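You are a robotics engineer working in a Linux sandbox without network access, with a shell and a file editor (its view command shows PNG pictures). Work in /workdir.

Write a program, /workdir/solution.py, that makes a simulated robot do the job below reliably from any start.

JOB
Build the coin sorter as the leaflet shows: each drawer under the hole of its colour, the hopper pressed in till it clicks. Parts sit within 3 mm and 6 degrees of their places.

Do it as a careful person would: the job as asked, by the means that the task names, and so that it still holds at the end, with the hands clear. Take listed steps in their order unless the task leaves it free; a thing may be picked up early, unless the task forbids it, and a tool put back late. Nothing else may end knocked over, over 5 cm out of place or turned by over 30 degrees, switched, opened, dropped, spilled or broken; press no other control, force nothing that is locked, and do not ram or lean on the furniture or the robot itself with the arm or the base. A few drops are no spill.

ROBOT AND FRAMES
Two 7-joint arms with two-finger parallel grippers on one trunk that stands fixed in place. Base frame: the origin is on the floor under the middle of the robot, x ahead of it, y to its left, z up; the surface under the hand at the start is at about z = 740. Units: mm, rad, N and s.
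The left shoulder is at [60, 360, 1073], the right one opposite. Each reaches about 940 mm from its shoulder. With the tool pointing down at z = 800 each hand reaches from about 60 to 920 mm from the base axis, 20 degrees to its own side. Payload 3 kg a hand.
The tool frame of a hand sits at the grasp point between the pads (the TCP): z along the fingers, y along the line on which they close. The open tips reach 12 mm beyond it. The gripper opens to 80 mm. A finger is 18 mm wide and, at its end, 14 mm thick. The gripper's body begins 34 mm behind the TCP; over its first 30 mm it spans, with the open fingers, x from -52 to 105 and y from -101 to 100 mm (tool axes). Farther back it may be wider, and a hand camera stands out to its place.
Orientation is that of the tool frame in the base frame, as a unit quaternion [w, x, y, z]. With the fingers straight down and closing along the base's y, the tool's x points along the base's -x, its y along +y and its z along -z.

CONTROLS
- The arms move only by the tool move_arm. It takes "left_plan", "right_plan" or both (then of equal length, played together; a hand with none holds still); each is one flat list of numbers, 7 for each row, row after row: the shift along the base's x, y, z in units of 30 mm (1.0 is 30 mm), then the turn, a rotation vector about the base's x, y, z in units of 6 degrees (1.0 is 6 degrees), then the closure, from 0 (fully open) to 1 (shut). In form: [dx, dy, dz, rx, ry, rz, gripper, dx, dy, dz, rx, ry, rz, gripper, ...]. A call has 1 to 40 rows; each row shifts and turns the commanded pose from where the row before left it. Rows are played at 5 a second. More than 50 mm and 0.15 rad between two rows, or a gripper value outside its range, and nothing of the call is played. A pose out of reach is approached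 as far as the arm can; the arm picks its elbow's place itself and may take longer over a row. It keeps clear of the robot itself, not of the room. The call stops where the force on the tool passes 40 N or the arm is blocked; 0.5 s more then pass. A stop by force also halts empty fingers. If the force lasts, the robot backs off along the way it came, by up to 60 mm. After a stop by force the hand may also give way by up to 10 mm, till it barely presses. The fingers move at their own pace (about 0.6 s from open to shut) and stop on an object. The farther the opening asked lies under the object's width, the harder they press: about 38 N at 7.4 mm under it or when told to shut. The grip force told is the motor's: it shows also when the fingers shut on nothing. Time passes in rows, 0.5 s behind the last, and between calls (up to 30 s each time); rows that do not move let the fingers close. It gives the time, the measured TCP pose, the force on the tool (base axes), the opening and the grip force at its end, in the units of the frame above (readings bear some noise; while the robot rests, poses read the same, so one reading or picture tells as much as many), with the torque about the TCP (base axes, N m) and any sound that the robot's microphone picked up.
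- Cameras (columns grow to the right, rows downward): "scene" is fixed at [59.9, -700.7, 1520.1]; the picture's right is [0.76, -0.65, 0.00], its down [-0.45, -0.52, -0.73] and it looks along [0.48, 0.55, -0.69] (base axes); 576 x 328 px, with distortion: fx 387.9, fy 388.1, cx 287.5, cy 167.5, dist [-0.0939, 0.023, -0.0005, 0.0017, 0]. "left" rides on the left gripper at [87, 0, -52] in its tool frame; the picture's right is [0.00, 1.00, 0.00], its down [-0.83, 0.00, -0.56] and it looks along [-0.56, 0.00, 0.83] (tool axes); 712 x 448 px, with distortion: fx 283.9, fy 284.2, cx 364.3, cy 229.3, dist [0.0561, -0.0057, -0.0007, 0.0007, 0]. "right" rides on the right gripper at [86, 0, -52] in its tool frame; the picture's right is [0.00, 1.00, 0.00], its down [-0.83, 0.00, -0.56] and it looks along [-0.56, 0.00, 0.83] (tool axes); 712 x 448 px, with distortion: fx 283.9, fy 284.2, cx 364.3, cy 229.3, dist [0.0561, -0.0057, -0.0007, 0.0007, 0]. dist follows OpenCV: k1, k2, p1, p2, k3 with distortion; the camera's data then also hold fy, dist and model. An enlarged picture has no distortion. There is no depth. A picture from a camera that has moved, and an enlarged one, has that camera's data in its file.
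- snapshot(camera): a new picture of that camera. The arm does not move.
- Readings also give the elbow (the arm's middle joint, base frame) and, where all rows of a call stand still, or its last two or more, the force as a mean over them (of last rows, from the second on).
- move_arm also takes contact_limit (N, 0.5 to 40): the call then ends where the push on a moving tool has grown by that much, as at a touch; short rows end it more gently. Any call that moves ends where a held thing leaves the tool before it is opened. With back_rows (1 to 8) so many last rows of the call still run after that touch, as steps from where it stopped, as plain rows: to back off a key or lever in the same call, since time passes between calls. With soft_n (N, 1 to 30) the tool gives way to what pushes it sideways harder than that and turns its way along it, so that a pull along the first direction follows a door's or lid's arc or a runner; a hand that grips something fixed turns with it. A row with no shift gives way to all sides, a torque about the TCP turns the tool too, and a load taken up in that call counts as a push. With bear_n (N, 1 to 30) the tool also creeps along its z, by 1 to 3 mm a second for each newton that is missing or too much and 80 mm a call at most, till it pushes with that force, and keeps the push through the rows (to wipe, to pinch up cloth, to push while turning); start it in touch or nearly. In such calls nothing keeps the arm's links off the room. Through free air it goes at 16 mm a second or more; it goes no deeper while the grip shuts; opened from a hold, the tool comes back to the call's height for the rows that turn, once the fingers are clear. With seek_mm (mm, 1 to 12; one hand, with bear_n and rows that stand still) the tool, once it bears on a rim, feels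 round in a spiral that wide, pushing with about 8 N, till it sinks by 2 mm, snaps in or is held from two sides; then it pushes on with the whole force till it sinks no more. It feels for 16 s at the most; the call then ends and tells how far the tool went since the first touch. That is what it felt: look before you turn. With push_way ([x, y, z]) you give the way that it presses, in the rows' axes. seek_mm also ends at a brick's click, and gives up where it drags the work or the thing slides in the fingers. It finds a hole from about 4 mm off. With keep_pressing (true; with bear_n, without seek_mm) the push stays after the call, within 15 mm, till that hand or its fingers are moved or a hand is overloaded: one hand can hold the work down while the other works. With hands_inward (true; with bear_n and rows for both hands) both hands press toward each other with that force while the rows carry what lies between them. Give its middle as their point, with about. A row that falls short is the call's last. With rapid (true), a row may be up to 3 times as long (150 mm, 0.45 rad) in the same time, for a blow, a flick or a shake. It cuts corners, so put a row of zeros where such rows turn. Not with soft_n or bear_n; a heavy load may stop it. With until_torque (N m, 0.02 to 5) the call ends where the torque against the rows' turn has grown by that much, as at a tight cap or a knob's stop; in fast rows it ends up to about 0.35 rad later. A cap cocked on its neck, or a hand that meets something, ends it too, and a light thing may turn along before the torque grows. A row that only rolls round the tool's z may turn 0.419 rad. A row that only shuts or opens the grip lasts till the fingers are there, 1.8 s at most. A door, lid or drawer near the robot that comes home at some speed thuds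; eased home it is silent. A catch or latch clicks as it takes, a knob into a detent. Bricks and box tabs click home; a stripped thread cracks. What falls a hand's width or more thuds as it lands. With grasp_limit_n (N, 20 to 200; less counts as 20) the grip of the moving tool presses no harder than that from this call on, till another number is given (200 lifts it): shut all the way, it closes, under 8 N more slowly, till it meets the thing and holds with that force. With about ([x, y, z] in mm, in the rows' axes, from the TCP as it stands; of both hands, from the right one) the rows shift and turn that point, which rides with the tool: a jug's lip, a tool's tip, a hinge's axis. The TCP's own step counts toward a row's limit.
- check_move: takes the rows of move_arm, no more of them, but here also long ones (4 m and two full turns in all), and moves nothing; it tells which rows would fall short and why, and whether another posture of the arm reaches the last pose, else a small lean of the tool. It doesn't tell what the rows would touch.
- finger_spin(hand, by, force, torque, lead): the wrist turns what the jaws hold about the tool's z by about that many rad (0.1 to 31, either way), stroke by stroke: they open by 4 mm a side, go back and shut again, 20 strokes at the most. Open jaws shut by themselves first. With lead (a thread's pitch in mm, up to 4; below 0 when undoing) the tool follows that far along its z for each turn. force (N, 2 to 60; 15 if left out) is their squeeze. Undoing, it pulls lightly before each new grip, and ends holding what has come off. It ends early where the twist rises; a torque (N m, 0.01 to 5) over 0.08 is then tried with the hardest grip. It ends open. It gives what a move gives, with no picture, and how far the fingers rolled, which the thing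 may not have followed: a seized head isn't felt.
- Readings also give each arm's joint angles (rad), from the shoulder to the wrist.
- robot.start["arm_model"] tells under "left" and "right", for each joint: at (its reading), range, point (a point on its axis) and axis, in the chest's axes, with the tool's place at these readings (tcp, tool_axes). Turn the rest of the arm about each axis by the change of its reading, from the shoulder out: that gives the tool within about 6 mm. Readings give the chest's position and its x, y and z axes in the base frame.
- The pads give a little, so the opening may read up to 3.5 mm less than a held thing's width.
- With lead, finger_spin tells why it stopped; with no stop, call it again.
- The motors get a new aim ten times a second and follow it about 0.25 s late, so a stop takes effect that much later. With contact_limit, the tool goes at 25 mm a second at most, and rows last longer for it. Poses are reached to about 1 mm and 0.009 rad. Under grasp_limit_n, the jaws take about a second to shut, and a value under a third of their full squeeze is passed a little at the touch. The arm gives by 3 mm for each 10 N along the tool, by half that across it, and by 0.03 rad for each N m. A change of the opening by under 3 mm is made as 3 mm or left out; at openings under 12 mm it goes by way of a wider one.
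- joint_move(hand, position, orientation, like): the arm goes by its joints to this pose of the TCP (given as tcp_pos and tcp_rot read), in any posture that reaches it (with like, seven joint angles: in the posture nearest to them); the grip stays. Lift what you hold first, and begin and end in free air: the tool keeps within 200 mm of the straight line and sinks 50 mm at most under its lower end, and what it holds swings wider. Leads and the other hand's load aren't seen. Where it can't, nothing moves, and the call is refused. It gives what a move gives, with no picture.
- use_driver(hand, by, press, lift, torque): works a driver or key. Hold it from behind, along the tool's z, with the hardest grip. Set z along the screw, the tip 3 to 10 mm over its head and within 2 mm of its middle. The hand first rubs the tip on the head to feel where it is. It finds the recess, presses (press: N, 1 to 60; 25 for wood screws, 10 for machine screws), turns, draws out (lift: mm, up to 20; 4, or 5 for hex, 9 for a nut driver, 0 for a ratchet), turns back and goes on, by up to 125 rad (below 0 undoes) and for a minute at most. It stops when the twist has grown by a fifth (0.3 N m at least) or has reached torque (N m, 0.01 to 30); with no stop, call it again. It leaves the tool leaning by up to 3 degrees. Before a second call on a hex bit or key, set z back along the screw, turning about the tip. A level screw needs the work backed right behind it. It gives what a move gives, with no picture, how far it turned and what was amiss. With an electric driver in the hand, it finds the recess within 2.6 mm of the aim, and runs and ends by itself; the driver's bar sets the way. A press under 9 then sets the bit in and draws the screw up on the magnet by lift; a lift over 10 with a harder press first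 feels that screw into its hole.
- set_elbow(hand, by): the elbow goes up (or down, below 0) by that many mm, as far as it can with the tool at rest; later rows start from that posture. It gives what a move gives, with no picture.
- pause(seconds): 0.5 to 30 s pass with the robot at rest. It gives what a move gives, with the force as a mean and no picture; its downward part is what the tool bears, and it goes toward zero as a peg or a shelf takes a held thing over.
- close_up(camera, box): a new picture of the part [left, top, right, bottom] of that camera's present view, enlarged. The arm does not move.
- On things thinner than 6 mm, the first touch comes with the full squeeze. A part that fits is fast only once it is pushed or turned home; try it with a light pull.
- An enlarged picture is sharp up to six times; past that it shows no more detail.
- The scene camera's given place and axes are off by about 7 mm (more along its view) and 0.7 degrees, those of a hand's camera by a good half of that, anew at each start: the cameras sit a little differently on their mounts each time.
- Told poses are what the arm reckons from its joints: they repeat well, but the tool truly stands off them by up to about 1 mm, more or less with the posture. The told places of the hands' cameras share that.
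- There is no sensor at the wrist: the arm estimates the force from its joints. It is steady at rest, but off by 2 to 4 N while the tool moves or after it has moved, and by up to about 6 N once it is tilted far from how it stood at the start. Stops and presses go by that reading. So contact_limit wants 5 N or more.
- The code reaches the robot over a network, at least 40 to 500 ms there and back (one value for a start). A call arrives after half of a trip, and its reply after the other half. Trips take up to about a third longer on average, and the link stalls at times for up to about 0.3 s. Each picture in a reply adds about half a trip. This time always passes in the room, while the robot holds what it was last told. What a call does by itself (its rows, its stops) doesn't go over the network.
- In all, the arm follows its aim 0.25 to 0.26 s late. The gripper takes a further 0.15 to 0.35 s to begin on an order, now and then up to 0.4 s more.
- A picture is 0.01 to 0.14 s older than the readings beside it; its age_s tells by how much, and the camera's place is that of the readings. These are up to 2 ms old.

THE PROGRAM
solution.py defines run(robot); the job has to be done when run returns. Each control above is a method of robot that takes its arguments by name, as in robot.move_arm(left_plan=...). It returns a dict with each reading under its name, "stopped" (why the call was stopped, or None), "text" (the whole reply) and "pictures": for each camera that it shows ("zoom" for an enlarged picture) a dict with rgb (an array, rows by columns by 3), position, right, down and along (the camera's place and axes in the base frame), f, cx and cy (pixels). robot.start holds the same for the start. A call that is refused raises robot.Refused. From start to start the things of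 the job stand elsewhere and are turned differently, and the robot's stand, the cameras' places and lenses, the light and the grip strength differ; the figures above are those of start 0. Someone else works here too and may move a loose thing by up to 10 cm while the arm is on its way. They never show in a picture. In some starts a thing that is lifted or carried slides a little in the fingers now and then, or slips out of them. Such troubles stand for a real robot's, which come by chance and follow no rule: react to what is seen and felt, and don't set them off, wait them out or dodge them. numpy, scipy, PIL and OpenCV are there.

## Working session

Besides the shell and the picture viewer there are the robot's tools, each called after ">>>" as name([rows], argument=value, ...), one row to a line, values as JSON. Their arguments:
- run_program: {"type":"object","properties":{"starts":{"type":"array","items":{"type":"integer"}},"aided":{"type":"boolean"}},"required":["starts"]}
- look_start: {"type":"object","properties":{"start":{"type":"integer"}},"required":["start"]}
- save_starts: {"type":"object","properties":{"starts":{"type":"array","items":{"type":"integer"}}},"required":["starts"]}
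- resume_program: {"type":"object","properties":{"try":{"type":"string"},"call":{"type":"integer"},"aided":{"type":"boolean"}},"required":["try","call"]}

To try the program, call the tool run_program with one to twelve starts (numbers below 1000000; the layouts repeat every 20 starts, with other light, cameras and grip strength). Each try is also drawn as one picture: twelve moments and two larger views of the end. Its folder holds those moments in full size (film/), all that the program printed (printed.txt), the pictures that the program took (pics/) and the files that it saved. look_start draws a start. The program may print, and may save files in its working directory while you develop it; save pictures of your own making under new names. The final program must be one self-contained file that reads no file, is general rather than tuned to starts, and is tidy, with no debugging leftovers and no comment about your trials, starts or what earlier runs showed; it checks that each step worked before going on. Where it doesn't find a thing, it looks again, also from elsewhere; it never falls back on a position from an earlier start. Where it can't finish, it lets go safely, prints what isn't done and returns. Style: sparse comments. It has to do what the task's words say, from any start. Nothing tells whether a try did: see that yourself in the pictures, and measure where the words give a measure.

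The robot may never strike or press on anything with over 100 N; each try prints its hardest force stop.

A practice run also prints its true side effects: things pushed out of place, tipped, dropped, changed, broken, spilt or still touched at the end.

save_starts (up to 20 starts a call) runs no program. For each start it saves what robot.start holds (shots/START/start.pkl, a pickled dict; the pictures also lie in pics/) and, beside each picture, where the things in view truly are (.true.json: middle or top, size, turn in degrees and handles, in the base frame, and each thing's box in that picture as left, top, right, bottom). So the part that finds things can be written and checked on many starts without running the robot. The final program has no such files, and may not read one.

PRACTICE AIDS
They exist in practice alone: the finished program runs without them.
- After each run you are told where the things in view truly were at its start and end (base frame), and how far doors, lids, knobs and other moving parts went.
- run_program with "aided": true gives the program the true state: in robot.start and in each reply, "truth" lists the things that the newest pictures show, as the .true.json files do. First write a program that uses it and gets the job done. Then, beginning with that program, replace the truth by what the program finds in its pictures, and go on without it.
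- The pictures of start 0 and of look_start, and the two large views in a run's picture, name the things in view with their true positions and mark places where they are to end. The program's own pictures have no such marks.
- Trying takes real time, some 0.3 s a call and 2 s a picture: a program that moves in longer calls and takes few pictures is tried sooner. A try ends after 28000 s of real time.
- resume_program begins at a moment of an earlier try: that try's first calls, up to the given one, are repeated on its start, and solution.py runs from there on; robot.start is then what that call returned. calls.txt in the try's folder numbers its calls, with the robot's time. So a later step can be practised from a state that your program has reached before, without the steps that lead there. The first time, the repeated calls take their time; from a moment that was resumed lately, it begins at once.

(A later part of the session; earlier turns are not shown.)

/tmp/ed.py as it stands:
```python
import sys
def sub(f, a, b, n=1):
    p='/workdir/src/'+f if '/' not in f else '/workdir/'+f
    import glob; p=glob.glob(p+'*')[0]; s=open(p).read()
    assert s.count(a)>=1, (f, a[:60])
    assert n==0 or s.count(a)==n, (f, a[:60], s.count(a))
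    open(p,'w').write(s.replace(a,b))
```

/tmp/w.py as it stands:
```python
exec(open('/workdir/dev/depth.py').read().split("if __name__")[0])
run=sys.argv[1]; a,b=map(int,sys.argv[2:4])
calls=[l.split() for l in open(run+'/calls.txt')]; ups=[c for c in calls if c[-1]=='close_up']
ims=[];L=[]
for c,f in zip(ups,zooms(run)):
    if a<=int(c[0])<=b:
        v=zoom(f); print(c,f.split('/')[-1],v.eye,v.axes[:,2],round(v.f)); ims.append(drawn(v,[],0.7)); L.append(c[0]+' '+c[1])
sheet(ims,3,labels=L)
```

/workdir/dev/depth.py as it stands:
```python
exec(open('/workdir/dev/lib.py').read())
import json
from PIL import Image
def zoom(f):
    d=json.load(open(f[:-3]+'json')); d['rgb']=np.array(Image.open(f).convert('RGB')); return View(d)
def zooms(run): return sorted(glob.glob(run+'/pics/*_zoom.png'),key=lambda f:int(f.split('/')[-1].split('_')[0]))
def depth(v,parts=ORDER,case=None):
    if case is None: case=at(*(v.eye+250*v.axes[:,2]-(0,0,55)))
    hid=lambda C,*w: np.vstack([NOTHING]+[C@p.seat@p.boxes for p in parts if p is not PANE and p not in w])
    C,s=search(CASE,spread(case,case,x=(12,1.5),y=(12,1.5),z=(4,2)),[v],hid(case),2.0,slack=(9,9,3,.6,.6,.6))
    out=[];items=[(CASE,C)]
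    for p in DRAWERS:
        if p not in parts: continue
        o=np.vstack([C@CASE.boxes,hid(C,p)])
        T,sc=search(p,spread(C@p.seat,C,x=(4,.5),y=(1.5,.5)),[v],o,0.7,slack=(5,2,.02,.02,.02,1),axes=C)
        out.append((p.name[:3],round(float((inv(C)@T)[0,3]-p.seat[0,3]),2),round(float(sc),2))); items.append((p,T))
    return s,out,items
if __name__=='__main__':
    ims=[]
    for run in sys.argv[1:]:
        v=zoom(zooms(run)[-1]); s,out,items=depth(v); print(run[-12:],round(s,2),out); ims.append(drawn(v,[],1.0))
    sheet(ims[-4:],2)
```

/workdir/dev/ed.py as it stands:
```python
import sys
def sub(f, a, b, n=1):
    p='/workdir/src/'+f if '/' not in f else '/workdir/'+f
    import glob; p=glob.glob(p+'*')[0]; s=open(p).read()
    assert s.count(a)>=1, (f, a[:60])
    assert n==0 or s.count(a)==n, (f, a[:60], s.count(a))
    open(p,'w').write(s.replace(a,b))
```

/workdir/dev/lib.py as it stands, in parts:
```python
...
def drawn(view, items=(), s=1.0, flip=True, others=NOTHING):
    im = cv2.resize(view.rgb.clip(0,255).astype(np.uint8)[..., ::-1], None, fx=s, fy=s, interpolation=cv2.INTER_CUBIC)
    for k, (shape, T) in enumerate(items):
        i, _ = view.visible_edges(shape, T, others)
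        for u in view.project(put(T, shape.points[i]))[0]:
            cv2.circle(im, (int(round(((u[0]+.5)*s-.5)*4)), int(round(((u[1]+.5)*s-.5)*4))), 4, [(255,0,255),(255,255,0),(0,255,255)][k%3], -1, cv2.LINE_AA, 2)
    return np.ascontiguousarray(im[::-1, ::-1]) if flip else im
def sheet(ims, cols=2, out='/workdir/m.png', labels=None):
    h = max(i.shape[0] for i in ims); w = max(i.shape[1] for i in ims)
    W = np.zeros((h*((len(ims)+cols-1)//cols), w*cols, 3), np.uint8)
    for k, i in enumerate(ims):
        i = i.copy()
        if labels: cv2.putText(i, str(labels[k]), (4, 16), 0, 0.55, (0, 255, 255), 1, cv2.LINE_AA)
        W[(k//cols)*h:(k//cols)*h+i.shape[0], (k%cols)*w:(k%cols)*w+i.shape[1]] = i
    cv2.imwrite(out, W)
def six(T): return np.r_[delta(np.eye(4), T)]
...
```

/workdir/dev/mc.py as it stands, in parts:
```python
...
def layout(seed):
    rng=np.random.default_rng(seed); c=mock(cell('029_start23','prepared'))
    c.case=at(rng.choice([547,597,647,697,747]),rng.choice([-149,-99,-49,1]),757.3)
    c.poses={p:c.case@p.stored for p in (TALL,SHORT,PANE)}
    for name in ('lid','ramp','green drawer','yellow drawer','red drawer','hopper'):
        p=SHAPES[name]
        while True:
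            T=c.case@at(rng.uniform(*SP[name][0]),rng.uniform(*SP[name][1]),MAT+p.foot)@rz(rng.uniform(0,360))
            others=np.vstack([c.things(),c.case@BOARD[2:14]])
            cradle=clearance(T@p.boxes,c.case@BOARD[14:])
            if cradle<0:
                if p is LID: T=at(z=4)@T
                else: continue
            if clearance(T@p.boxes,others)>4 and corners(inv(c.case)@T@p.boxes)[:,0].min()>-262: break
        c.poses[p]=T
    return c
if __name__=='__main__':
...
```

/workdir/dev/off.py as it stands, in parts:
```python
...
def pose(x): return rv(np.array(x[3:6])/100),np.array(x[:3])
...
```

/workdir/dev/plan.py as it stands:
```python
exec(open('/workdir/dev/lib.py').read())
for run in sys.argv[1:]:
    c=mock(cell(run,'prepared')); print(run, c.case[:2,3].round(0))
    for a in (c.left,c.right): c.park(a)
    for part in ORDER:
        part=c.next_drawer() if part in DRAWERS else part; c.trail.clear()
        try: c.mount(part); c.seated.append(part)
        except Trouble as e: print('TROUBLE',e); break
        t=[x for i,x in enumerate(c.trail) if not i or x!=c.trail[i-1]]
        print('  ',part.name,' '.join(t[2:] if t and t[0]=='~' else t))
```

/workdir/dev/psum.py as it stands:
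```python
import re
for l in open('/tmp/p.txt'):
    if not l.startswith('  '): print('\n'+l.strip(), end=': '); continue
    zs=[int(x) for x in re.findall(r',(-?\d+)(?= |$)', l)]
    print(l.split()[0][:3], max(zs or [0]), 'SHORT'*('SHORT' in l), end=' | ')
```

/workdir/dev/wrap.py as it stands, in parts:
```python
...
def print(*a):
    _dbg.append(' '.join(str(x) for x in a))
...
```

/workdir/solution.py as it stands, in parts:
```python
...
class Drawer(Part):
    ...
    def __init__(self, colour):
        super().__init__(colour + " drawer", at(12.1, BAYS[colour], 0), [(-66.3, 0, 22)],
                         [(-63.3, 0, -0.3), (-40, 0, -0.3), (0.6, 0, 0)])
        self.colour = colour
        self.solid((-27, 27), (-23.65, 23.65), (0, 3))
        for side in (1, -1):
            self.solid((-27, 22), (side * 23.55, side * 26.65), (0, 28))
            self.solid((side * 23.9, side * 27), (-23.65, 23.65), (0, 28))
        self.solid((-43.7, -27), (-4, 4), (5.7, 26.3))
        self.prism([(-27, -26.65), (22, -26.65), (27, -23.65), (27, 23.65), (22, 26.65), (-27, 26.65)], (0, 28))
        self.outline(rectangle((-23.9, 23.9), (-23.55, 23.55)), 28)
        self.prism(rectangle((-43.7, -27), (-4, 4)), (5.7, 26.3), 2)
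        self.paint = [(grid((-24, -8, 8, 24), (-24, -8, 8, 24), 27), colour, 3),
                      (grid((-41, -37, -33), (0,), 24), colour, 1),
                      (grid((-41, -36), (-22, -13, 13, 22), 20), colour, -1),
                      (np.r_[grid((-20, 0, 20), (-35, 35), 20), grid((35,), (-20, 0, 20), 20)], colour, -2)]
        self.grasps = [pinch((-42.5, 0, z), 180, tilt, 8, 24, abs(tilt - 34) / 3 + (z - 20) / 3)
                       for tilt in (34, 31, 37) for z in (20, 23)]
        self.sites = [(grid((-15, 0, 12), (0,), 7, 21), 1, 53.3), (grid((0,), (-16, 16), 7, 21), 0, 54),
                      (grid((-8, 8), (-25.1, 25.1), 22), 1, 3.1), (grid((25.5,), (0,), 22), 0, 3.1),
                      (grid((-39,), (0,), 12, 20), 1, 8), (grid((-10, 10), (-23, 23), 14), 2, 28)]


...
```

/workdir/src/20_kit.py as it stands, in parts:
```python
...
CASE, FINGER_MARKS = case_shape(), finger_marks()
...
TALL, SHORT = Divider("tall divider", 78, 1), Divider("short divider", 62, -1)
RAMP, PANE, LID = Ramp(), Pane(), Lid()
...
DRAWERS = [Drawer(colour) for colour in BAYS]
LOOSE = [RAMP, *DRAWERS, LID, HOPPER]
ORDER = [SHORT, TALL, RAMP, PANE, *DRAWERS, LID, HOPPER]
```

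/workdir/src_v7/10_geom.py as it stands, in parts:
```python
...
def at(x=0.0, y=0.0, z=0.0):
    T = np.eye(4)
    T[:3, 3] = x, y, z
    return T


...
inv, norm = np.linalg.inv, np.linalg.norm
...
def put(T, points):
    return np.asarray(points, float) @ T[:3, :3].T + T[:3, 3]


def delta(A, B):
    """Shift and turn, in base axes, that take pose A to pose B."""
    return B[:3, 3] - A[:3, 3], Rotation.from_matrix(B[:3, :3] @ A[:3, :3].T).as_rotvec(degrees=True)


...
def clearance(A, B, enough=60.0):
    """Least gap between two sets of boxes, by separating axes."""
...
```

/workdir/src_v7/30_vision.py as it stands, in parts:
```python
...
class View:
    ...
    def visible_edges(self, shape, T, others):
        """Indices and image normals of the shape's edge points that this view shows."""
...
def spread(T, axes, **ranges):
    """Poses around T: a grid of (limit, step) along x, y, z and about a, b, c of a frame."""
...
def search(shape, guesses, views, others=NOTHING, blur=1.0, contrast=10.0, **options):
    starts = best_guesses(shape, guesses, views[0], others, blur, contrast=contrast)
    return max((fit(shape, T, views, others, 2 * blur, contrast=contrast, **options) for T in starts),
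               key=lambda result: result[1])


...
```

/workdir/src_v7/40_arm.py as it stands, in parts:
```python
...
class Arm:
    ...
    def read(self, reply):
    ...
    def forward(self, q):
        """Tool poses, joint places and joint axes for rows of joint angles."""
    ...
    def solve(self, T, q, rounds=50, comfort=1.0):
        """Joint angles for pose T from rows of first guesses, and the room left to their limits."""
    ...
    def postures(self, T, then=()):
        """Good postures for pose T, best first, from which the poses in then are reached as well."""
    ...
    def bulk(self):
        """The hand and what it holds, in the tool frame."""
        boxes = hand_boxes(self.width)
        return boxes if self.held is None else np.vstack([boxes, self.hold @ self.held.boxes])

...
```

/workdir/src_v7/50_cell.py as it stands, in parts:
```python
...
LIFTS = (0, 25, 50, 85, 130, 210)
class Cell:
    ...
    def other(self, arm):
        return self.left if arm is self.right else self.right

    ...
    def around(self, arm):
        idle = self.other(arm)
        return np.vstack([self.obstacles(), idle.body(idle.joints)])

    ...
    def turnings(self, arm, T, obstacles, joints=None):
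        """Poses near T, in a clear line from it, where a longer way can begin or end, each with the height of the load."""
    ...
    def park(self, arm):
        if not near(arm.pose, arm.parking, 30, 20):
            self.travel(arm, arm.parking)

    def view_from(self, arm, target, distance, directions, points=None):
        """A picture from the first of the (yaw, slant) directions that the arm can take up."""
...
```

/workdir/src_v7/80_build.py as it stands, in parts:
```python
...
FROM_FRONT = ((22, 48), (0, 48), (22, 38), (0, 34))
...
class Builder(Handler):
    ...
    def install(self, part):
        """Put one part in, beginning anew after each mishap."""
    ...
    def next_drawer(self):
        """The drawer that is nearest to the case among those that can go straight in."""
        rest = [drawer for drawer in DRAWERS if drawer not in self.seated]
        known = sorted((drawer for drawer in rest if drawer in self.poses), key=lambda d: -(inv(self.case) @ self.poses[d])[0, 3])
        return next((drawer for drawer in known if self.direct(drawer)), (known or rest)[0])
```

View /workdir/m.png

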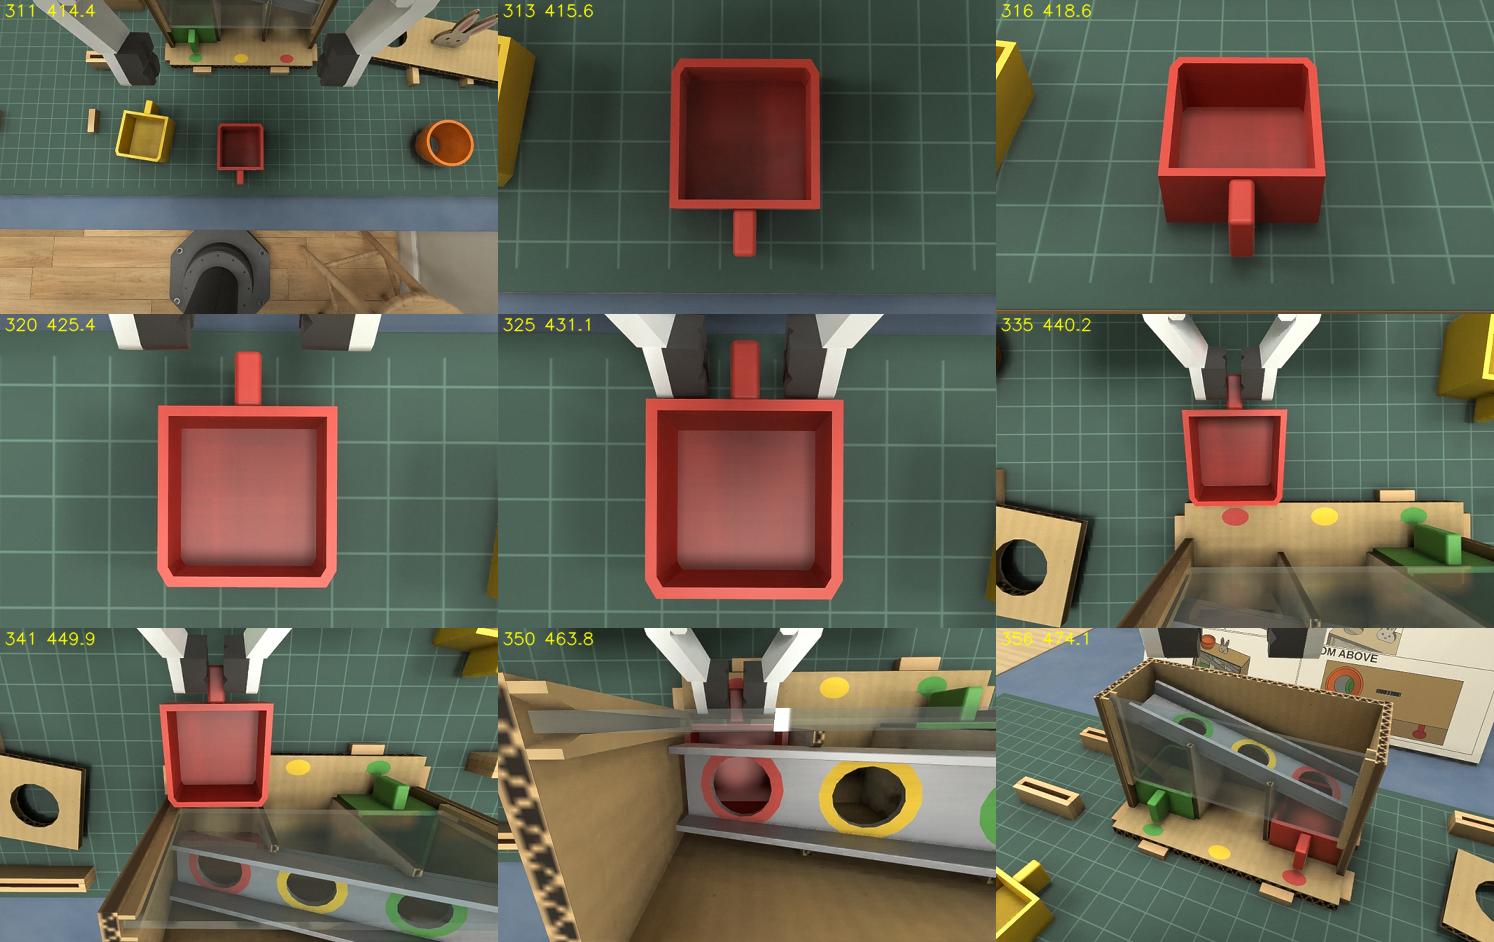

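```bash
cd /workdir; python3 /tmp/w.py runs/046_start323 394 500 | cut -c1-140
```

```text
['394', '637.7', 's', 'close_up'] 442_zoom.png [ 525.4 -118.1  981.1] [ 0.69  0.28 -0.67] 482
['399', '649.6', 's', 'close_up'] 447_zoom.png [ 510.2   79.1 1014.6] [ 0.09  0.   -1.  ] 294
['401', '651.4', 's', 'close_up'] 449_zoom.png [ 510.2   79.1 1014.6] [ 0.09  0.   -1.  ] 1099
['404', '656.1', 's', 'close_up'] 452_zoom.png [390.   77.4 945.3] [ 0.62 -0.   -0.79] 1023
['408', '663.8', 's', 'close_up'] 456_zoom.png [531.6  71.5 913.2] [ 0. -0. -1.] 659
['416', '674.1', 's', 'close_up'] 465_zoom.png [531.6  72.2 862.7] [ 0. -0. -1.] 464
['429', '695.5', 's', 'close_up'] 478_zoom.png [639.9 -50.  894.7] [ 0. -0. -1.] 294
['434', '702.1', 's', 'close_up'] 483_zoom.png [626.3 -50.3 913.1] [ 0.23 -0.   -0.97] 294
['437', '705.2', 's', 'close_up'] 487_zoom.png [623.  -49.8 914.6] [ 0.26 -0.   -0.97] 294
['447', '722.9', 's', 'close_up'] 497_zoom.png [685.2 -49.8 892.3] [ 0.27  0.   -0.96] 294
['451', '728.8', 's', 'close_up'] 501_zoom.png [621.  -49.8 913.2] [ 0.27 -0.   -0.96] 294
['454', '732.0', 's', 'close_up'] 504_zoom.png [624.5 -49.4 914. ] [ 0.25 -0.   -0.97] 294
['464', '749.6', 's', 'close_up'] 515_zoom.png [688.7 -49.8 892.3] [ 0.24 -0.   -0.97] 294
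['468', '755.4', 's', 'close_up'] 519_zoom.png [624.6 -50.2 913.4] [ 0.25  0.   -0.97] 294
['480', '775.6', 's', 'close_up'] 531_zoom.png [688.3 -48.6 891.8] [ 0.24 -0.01 -0.97] 294
['485', '782.7', 's', 'close_up'] 537_zoom.png [626.3 -50.4 913.6] [ 0.24  0.   -0.97] 294
['488', '785.5', 's', 'close_up'] 540_zoom.png [628.6 -49.9 913.4] [ 0.21 -0.01 -0.98] 294
```

View /workdir/m.png

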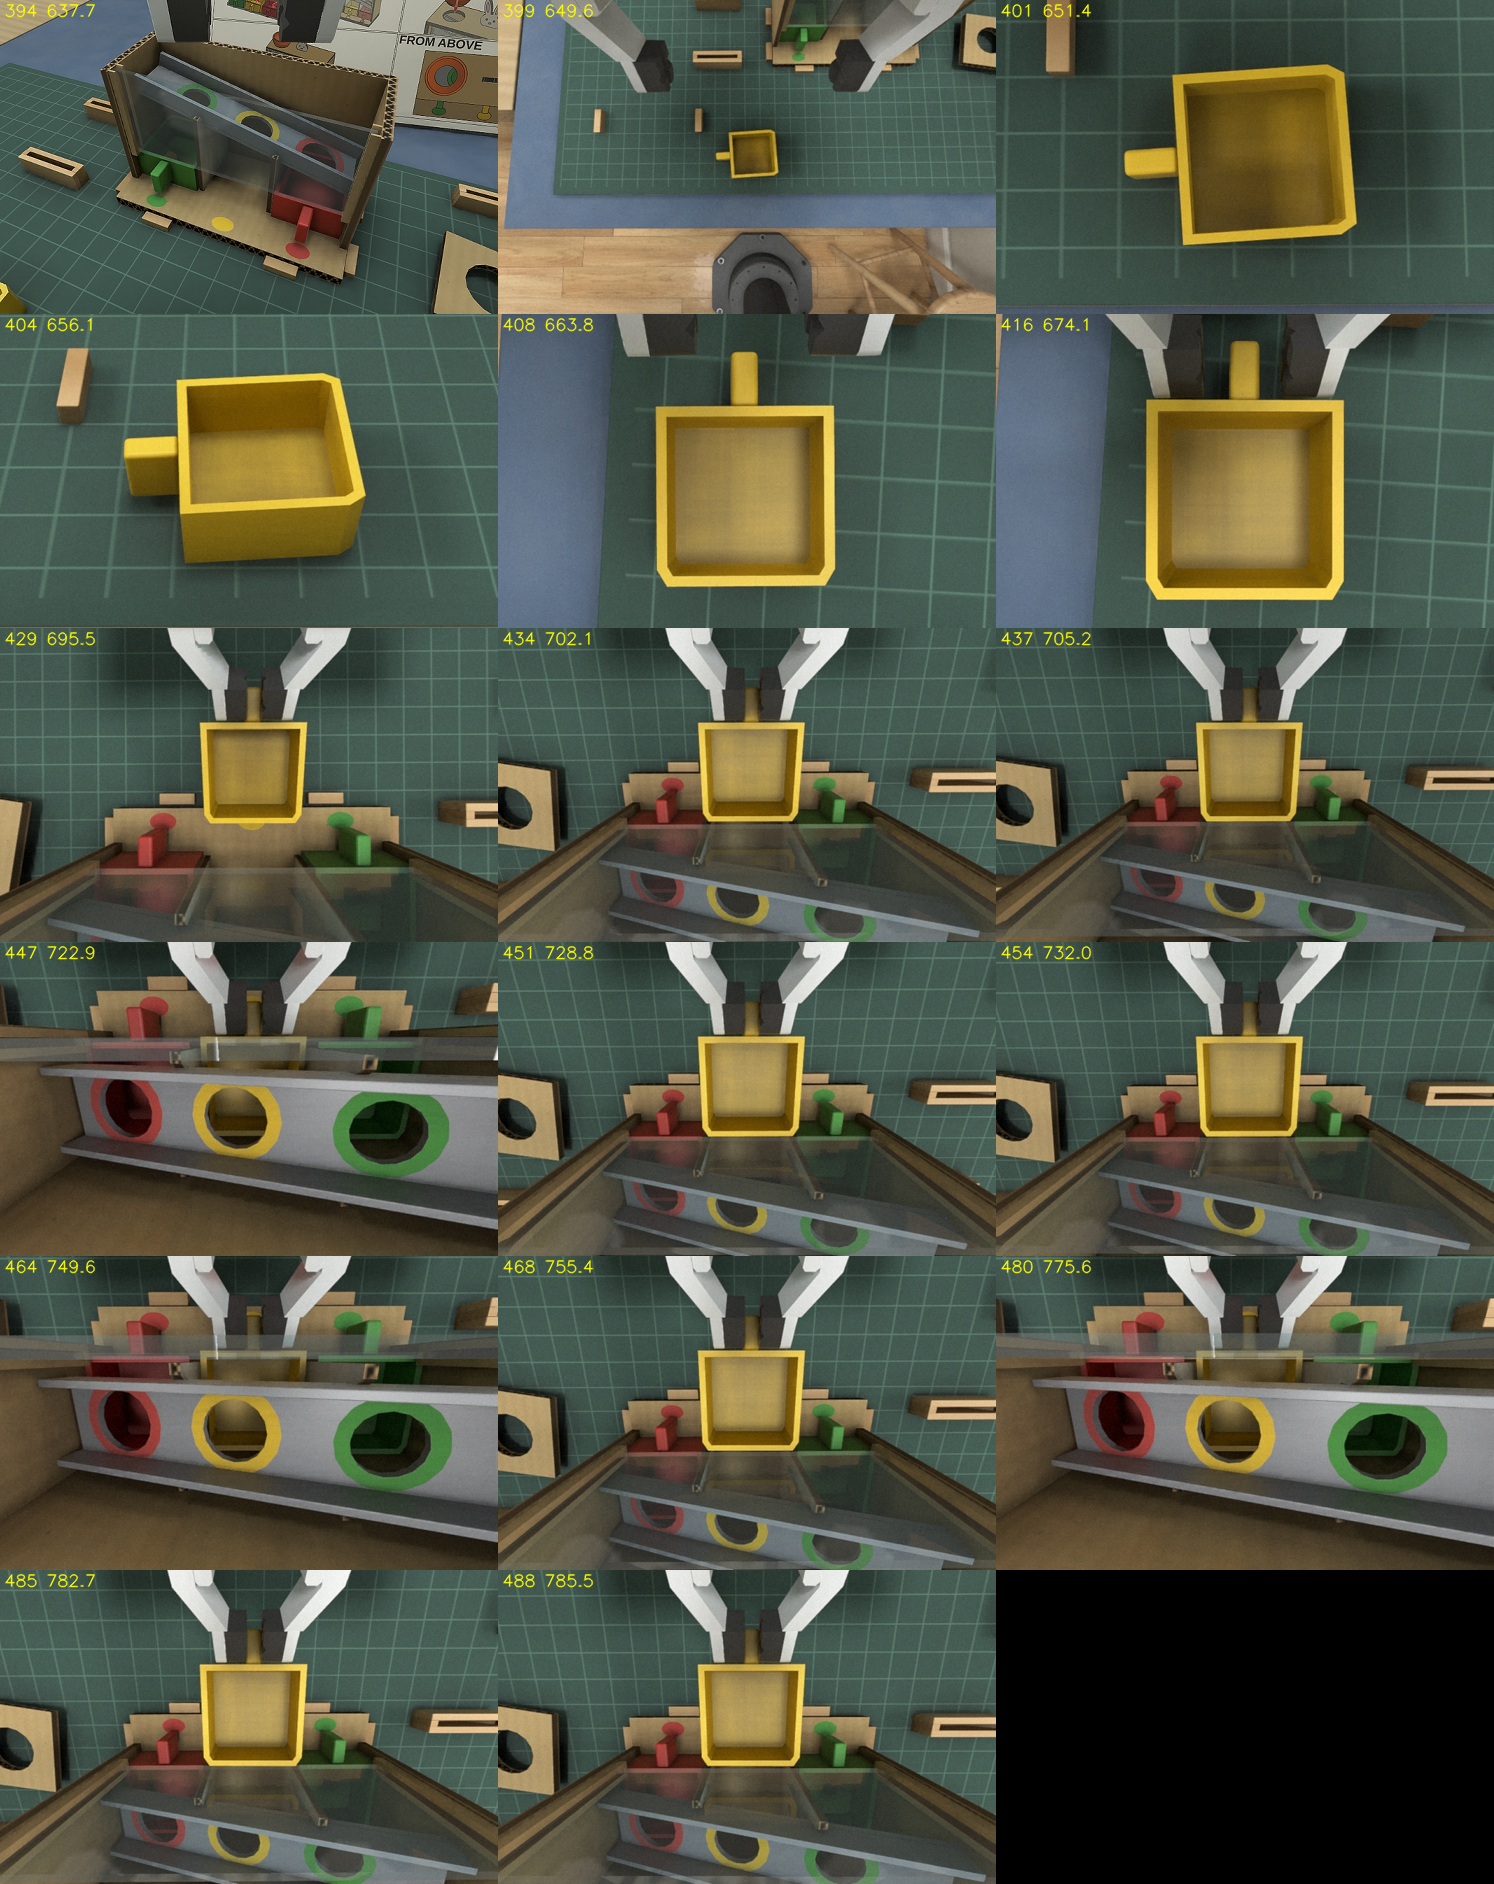

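```bash
cd /workdir; python3 /tmp/w.py runs/046_start323 489 560 | cut -c1-140; sed -n 438,560p runs/046_start323/calls.txt | awk '{printf "%s:%s:%s ",$1,$2,substr($4,1,4)}'; echo; cat > /tmp/v.py <<'E'
exec(open('/workdir/dev/depth.py').read().split("if __name__")[0])
run='runs/046_start323/pics/'; Y=DRAWERS[1]; C0=at(702.5,-44.3,757.2); ims=[]
hid=lambda C: np.vstack([C@p.seat@p.boxes for p in (TALL,SHORT,RAMP,DRAWERS[0],DRAWERS[2])])
for n,sh in ((487,(-66,0,22)),(497,(0,0,0)),(504,(-66,0,22)),(515,(0,0,0)),(519,(-66,0,22)),(531,(0,0,0))):
    v=zoom(run+'%d_zoom.png'%n)
    C,s=search(CASE,spread(C0,C0,x=(6,1),y=(4,1),z=(2,1)),[v],np.vstack([hid(C0),C0@at(*sh)@Y.seat@Y.boxes]),1.0,slack=(3,3,2,.2,.2,.4))
    G0=C@at(*sh)@Y.seat; o=np.vstack([hid(C),C@CASE.boxes])
    T,sc=search(Y,spread(G0,G0,x=(8,1),z=(3,1),b=(4,2)),[v],o,1.0,slack=(4,2,2,.5,3,1))
    print(n,v.eye,C[:3,3],round(s,2),len(v.visible_edges(CASE,C,hid(C))[0]),'drawer',np.r_[delta(Y.seat,inv(C)@T)],round(sc,2),len(v.visible_edges(Y,T,o)[0]))
    if not any(sh): ims.append(drawn(v,[(Y,T)],1.0,others=o))
sheet(ims,2,out='/workdir/m2.png')
E
python3 /tmp/v.py
```

```text
['502', '807.4', 's', 'close_up'] 554_zoom.png [690.8 -50.4 891.1] [ 0.21 -0.   -0.98] 294
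['507', '814.2', 's', 'close_up'] 559_zoom.png [628.7 -49.6 913.9] [ 0.21 -0.   -0.98] 294
['521', '836.1', 's', 'close_up'] 574_zoom.png [693.8 -50.5 890.7] [ 0.19  0.   -0.98] 294
['526', '842.9', 's', 'close_up'] 579_zoom.png [631.9 -49.5 912.9] [ 0.19 -0.   -0.98] 294
['540', '864.9', 's', 'close_up'] 593_zoom.png [695.7 -51.4 890.8] [ 0.17  0.   -0.99] 294
['547', '875.3', 's', 'close_up'] 601_zoom.png [ 574.5 -217.9  931.1] [ 0.18 -0.   -0.98] 529
['556', '894.4', 's', 'close_up'] 610_zoom.png [ 510.6 -125.5  990.6] [ 0.69  0.27 -0.67] 400
['560', '899.9', 's', 'close_up'] 614_zoom.png [ 562.  -216.8 1015.3] [ 0.09  0.   -1.  ] 294
438:706.5:move 439:707.5:move 440:708.5:move 441:709.6:move 442:712.4:move 443:715.2:move 444:719.8:move 445:721.3:move 446:722.6:paus 447:722.9:clos 448:725.9:move 449:727.1:move 450:728.4:paus 451:728.8:clos 452:730.2:move 453:731.6:paus 454:732.0:clos 455:733.2:move 456:734.2:move 457:735.2:move 458:736.2:move 459:739.1:move 460:741.9:move 461:746.4:move 462:747.9:move 463:749.3:paus 464:749.6:clos 465:752.6:move 466:753.8:move 467:755.1:paus 468:755.4:clos 469:756.7:move 470:757.8:move 471:758.8:move 472:759.9:move 473:760.9:move 474:762.0:move 475:764.9:move 476:767.7:move 477:772.4:move 478:773.9:move 479:775.3:paus 480:775.6:clos 481:778.6:move 482:780.0:move 483:781.0:move 484:782.3:paus 485:782.7:clos 486:784.0:move 487:785.3:paus 488:785.5:clos 489:786.8:move 490:787.9:move 491:788.9:move 492:790.0:move 493:791.1:move 494:792.1:move 495:793.1:move 496:794.1:move 497:797.0:move 498:799.9:move 499:804.3:move 500:805.8:move 501:807.1:paus 502:807.4:clos 503:810.3:move 504:811.6:move 505:812.6:move 506:813.9:paus 507:814.2:clos 508:815.7:move 509:816.7:move 510:817.7:move 511:818.8:move 512:819.8:move 513:820.8:move 514:821.8:move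 515:822.9:move 516:825.5:move 517:828.5:move 518:833.0:move 519:834.4:move 520:835.8:paus 521:836.1:clos 522:838.9:move 523:840.1:move 524:841.3:move 525:842.6:paus 526:842.9:clos 527:844.2:move 528:845.2:move 529:846.3:move 530:847.3:move 531:848.4:move 532:849.4:move 533:850.5:move 534:851.5:move 535:854.4:move 536:857.2:move 537:861.6:move 538:863.0:move 539:864.4:paus 540:864.9:clos 541:867.7:move 542:869.0:move 543:870.3:paus 544:871.8:move 545:873.6:move 546:874.9:paus 547:875.3:clos 548:876.9:move 549:880.0:move 550:881.4:move 551:883.4:move 552:887.1:join 553:889.4:move 554:892.7:move 555:894.0:paus 556:894.4:clos 557:895.9:move 558:898.3:move 559:899.6:paus 560:899.9:clos 
487 [623.  -49.8 914.6] [702.53 -44.37 757.37] 0.78 201 drawer [-66.47  -0.33  22.27  -0.01   0.65   0.04] 0.88 197
497 [685.2 -49.8 892.3] [702.62 -44.29 757.47] 0.76 127 drawer [-3.77  1.05 -3.3   0.2   0.6   0.03] 0.8 98
504 [624.5 -49.4 914. ] [702.51 -44.29 757.48] 0.81 200 drawer [-65.98  -0.23  21.82  -0.04  -0.47   0.03] 0.86 169
515 [688.7 -49.8 892.3] [703.   -44.63 757.63] 0.74 123 drawer [-4.52  1.15 -3.75  0.17  1.99 -0.04] 0.82 97
519 [624.6 -50.2 913.4] [702.23 -44.32 757.31] 0.78 199 drawer [-65.68  -0.2   21.69   0.13  -0.72  -0.23] 0.86 169
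531 [688.3 -48.6 891.8] [702.67 -44.56 757.35] 0.74 123 drawer [-4.61  1.75 -3.78  0.26  1.93  0.18] 0.86 92
```

View /workdir/m2.png

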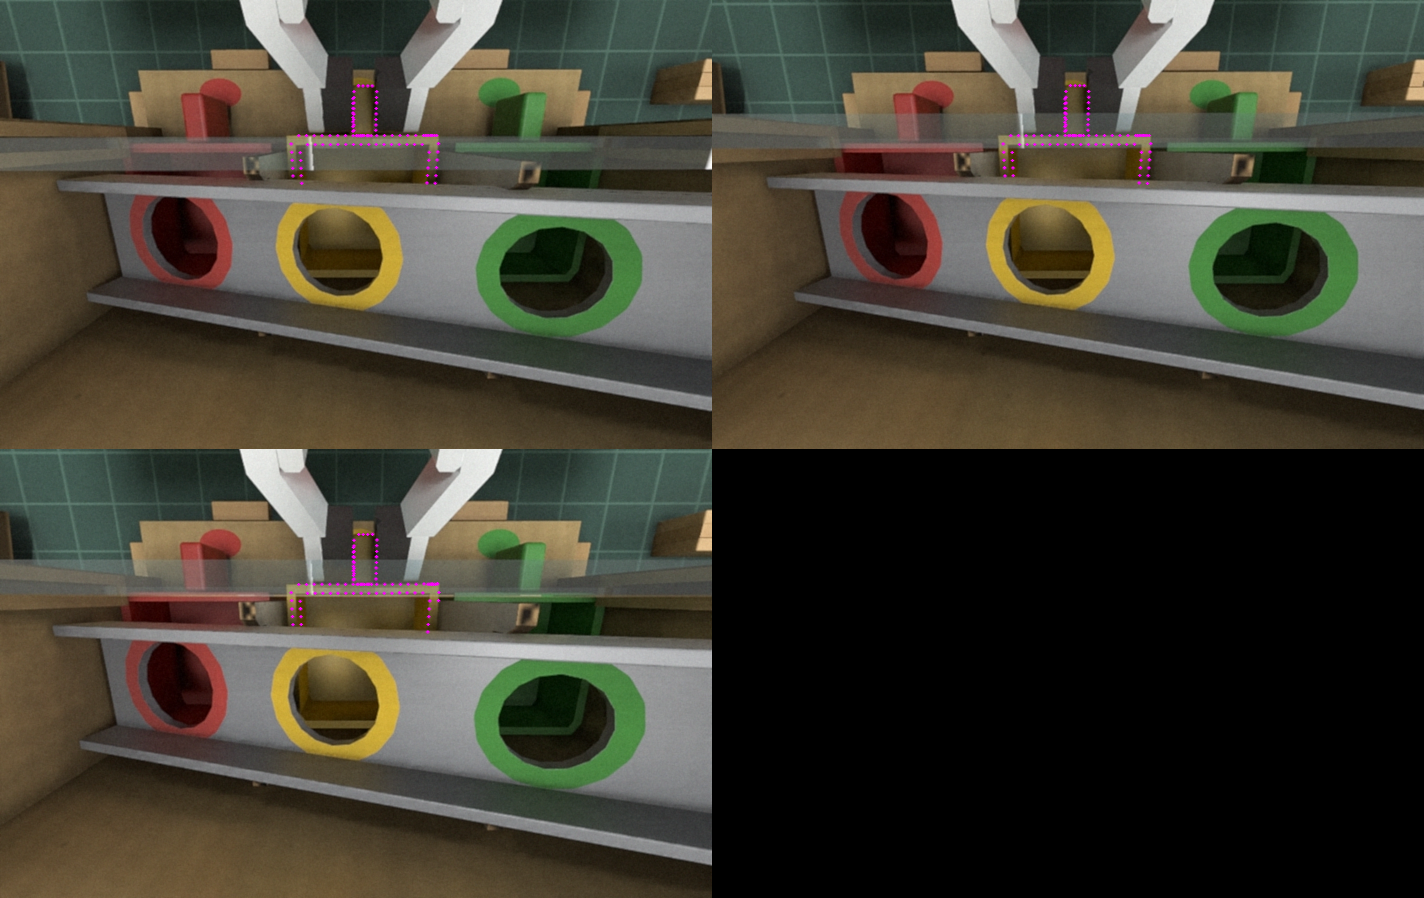

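View /workdir/m.png

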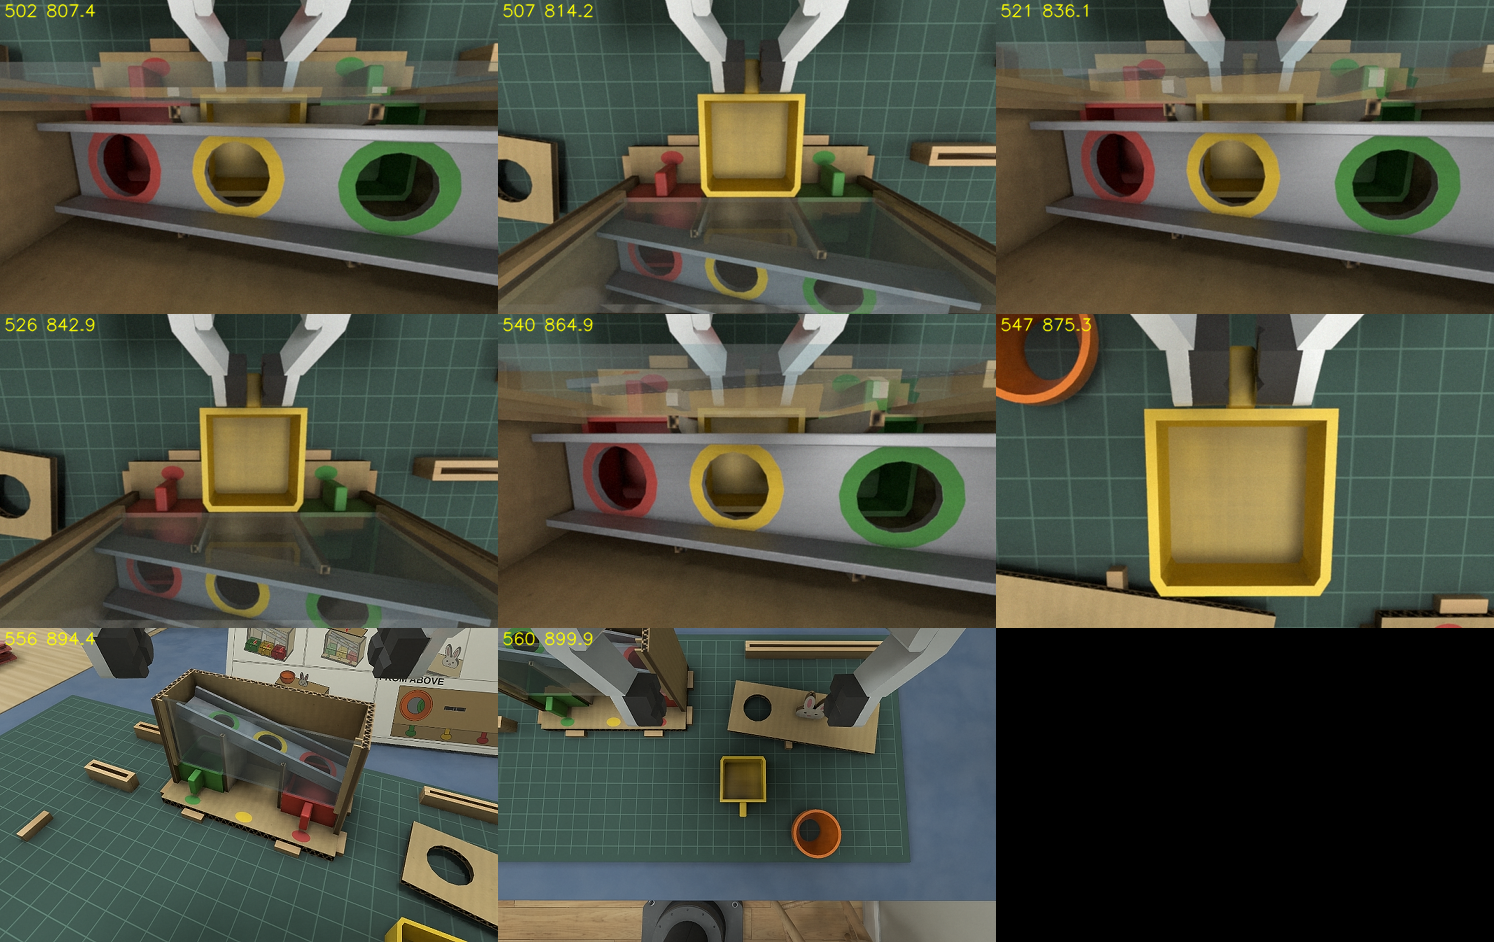

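```bash
cd /workdir; cat > /tmp/e.py <<'E'
exec(open('/workdir/dev/ed.py').read())
sub('20','''[(-66.3, 0, 22)]''','''[(-66.3, 0, 38)]''')
E
python3 /tmp/e.py; python3 - <<'E'
s=open('/workdir/dev/mc.py').read()
s=s.replace("        while True:\n","        for _ in range(3000):\n").replace("        c.poses[p]=T\n    return c","        else: return layout(seed+100000)\n        c.poses[p]=T\n    return c")
open('/workdir/dev/mc.py','w').write(s)
E
export OMP_NUM_THREADS=1 OPENBLAS_NUM_THREADS=1; (timeout 420 python3 dev/mc.py 400 440 > /tmp/mc1.txt & (timeout 200 python3 dev/plan.py $(cat dev/layouts) > /tmp/p.txt; timeout 260 python3 dev/mc.py 440 470 > /tmp/mc2.txt); wait); python3 dev/psum.py | tail -17; cat /tmp/mc[12].txt | grep -c " ok "; cat /tmp/mc[12].txt | wc -l; grep -hE "FAIL|CRASH|TROUBLE" /tmp/mc[12].txt | cut -c1-400; cat src/*.py > solution.py; cp solution.py dev/final_v9.py; python3 -m py_compile solution.py && echo compiled
```

```text
029_start20 [ 597. -149.]: sho 65  | tal 55  | ram 119  | pan 118  | red 38  | yel 39  | gre 39  | lid 123  | hop 125  | 
032_start102 [647. -49.]: sho 66  | tal 55  | ram 119  | pan 118  | yel 39  | red 38  | gre 37  | lid 123  | hop 125  | 
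029_start23 [697. -49.]: sho 64  | tal 56  | ram 119  | pan 118  | red 89  | yel 63  | gre 83  | lid 123  | hop 125  | 
032_start104 [647. -99.]: sho 41  | tal 55  | ram 144  | pan 118  | gre 89  | red 38  | yel 39  | lid 123  | hop 125  | 
032_start105 [546. -99.]: sho 66  | tal 55  | ram 169 SHORT | pan 118  | red 38  | yel 88  | gre 39  | lid 208  | hop 125  | 
031_start66 [747. -99.]: sho 42  | tal 56  | ram 124  | pan 146  | gre 39  | red 39  | yel 39  | lid 123  | hop 125  | 
031_start27 [ 747. -149.]: sho 41  | tal 56  | ram 119  | pan 118  | red 38  | yel 89  | gre 63  | lid 123  | hop 125  | 
032_start108 [648.   1.]: sho 41  | tal 56  | ram 119  | pan 118  | red 38  | yel 39  | gre 38  | lid 123  | hop 125  | 
031_start69 [547. -50.]: sho 41  | tal 56  | ram 119  | pan 118  | yel 87  | red 39  | gre 39  | lid 186  | hop 125  | 
032_start110 [697. -49.]: sho 65  | tal 55  | ram 119  | pan 118  | gre 39  | yel 39  | red 39  | lid 123  | hop 125  | 
033_start112 [546. -99.]: sho 66  | tal 56  | ram 119  | pan 118  | gre 89  | yel 89  | red 39  | lid 253  | hop 125  | 
027_start53 [ 647. -150.]: sho 41  | tal 55  | ram 119  | pan 118  | yel 38  | red 38  | gre 38  | lid 123  | hop 125  | 
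031_start35 [ 647. -149.]: sho 41  | tal 55  | ram 119  | pan 118  | yel 89  | gre 38  | red 39  | lid 123  | hop 125  | 
026_start36 [ 597. -148.]: sho 64  | tal 55  | ram 119  | pan 118  | red 64  | gre 37  | yel 39  | lid 123  | hop 125  | 
033_start117 [747. -99.]: sho 41  | tal 55  | ram 119  | pan 118  | yel 63  | red 39  | gre 37  | lid 123  | hop 125  | 
031_start39 [697.   1.]: sho 66  | tal 56  | ram 121  | pan 118  | yel 39  | gre 39  | red 38  | lid 123  | hop 125  | 66
66
443 [ 547. -149.] ok 17  ['TROUBLE yellow drawer: the right arm has no clear way', 'lay red drawer', 'lay yellow drawer', 'lay green drawer']
compiled
```

```bash
cd /workdir; cat > /tmp/y.py <<'E'
src=open('/workdir/dev/mc.py').read().split("if __name__")[0]
exec(src)
c=layout(443)
print({p.name:six(inv(c.case)@T).round()[[0,1,5]] for p,T in c.poses.items() if p in LOOSE})
c.check_case=c.survey=lambda *a:None
def lose(p,T,c=c): c.poses[p]=T
c.lose=lose
tr=c.travel
def travel(arm,T,then=(),later=()):
    try: tr(arm,T,then,later)
    except Trouble:
        obs=c.around(arm)
        print(arm.name,arm.held and arm.held.name,'from',six(inv(c.case)@arm.pose).round(),arm.joints,'to',six(inv(c.case)@T).round(),'post',arm.postures(T,then),'gap',clearance(T@arm.bulk(),obs),len(c.turnings(arm,arm.pose,obs,arm.joints)),len(c.turnings(arm,T,obs))); raise
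c.travel=travel
def inspect(arm,part,c=c):
    c.park(c.other(arm)); c.view_from(arm,put(c.case,(0,0,55)),250,[(yaw*-arm.side,slant) for yaw,slant in FROM_FRONT]); return True
c.inspect=inspect
for a in (c.left,c.right): c.park(a)
for part in ORDER: c.install(c.next_drawer() if part in DRAWERS else part)
E
python3 /tmp/y.py
```

```text
{'lid': array([ -88., -251.,  -67.]), 'ramp': array([-65., 273.,  21.]), 'green drawer': array([-218., -208.,  113.]), 'yellow drawer': array([-132.,  127., -140.]), 'red drawer': array([-133.,  -36.,  -97.]), 'hopper': array([-127., -191.,  -13.])}
right red drawer from [-132.  -21.   61.  134.  120.   -0.] [ 1.49  0.28 -0.87  2.67  0.64  0.35  1.71] to [-152.  240.   61.    0.  180.    0.] post [(np.float64(0.0029325780232732517), array([ 0.93,  0.46, -0.  ,  2.17,  0.  ,  0.51,  0.93]))] gap 39.782080064579844 0 6
right red drawer from [-132.  -21.   61.  134.  120.   -0.] [ 1.49  0.28 -0.87  2.67  0.64  0.35  1.71] to [-100.  251.   61.   69.  166.   -0.] post [(np.float64(0.40039333311675845), array([ 1.27,  0.59, -0.4 ,  2.  ,  0.38,  0.62,  1.4 ]))] gap 39.310280770203136 0 12
right red drawer from [-132.  -21.   61.  134.  120.   -0.] [ 1.49  0.28 -0.87  2.67  0.64  0.35  1.71] to [-52. 253.  61. -69. 166.   0.] post [(np.float64(0.010936830411736613), array([ 0.83,  0.62, -0.01,  1.87,  0.01,  0.65,  0.03]))] gap 41.401488056270466 0 18
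right red drawer from [-132.  -21.   61.  134.  120.   -0.] [ 1.49  0.28 -0.87  2.67  0.64  0.35  1.71] to [-152.  240.   61.    0.  180.    0.] post [(np.float64(0.0029325780232732517), array([ 0.93,  0.46, -0.  ,  2.17,  0.  ,  0.51,  0.93]))] gap 39.782080064579844 0 6
right red drawer from [-132.  -21.   61.  134.  120.   -0.] [ 1.49  0.28 -0.87  2.67  0.64  0.35  1.71] to [-100.  253.   61.  -69.  166.    0.] post [(np.float64(0.008741803893422245), array([ 0.88,  0.55, -0.01,  2.01,  0.01,  0.59,  0.08]))] gap 38.99999999986382 0 12
right red drawer from [-132.  -21.   61.  134.  120.   -0.] [ 1.49  0.28 -0.87  2.67  0.64  0.35  1.71] to [-172.  251.   61.   69.  166.   -0.] post [(np.float64(0.4787688026264617), array([ 1.47,  0.52, -0.48,  2.16,  0.44,  0.56,  1.45]))] gap 45.62525340937785 0 6
right red drawer from [-132.  -21.   61.  134.  120.   -0.] [ 1.49  0.28 -0.87  2.67  0.64  0.35  1.71] to [-172.  275.   61.   69.  166.   -0.] post [(np.float64(0.495984357447253), array([ 1.5 ,  0.56, -0.5 ,  2.09,  0.47,  0.6 ,  1.46]))] gap 43.4949255323352 0 6
right red drawer from [-132.  -21.   61.  134.  120.   -0.] [ 1.49  0.28 -0.87  2.67  0.64  0.35  1.71] to [-56. 336.  61.   0. 180.   0.] post [(np.float64(0.0029825798446987896), array([ 0.91,  0.78, -0.  ,  1.59,  0.  ,  0.78,  0.9 ]))] gap 48.189423410797296 0 18
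```

```bash
cd /workdir; python3 - <<'E'
s=open('/tmp/y.py').read()
s=s.replace("; raise\n","""
        print('gap here',clearance(arm.pose@arm.bulk(),obs),'no joints',len(c.turnings(arm,arm.pose,obs)),c.trail[-6:], 'fk err',delta(arm.forward(arm.joints[None])[0][0],arm.pose))
        for z in LIFTS: print(z,arm.solve(at(z=z)@arm.pose,arm.joints[None],14,comfort=0),clearance(at(z=z)@arm.pose@arm.bulk(),obs))
        sys.exit()
""")
open('/tmp/y2.py','w').write(s)
E
python3 /tmp/y2.py
```

```text
{'lid': array([ -88., -251.,  -67.]), 'ramp': array([-65., 273.,  21.]), 'green drawer': array([-218., -208.,  113.]), 'yellow drawer': array([-132.,  127., -140.]), 'red drawer': array([-133.,  -36.,  -97.]), 'hopper': array([-127., -191.,  -13.])}
right red drawer from [-132.  -21.   61.  134.  120.   -0.] [ 1.49  0.28 -0.87  2.67  0.64  0.35  1.71] to [-152.  240.   61.    0.  180.    0.] post [(np.float64(0.0029325780232732517), array([ 0.93,  0.46, -0.  ,  2.17,  0.  ,  0.51,  0.93]))] gap 39.782080064579844 0 6
gap here 10.36563599817778 no joints 4 ['-16,0,31', '~', '~', '~', '-132,-29,12', '-132,-29,39'] fk err (array([0., 0., 0.]), array([-0., -0.,  0.]))
0 (array([[ 1.49,  0.28, -0.87,  2.67,  0.64,  0.35,  1.71]]), array([0.36])) 10.36563599817778
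25 (array([[ 1.66,  0.18, -1.08,  2.7 ,  0.43,  0.39,  1.87]]), array([0.2])) 13.299999999998406
50 (array([[ 1.73, -0.03, -1.25,  2.72, -0.06,  0.43,  2.08]]), array([-1.])) 38.29999999999552
85 (array([[ 1.12, -0.14, -0.66,  2.71, -0.17,  0.55,  2.08]]), array([-1.])) 60.0
130 (array([[ 0.92, -0.26, -0.45,  2.68, -0.17,  0.7 ,  2.08]]), array([-1.])) 60.0
210 (array([[ 0.78, -0.4 , -0.29,  2.59, -0.14,  0.94,  2.08]]), array([-1.])) 60.0
```

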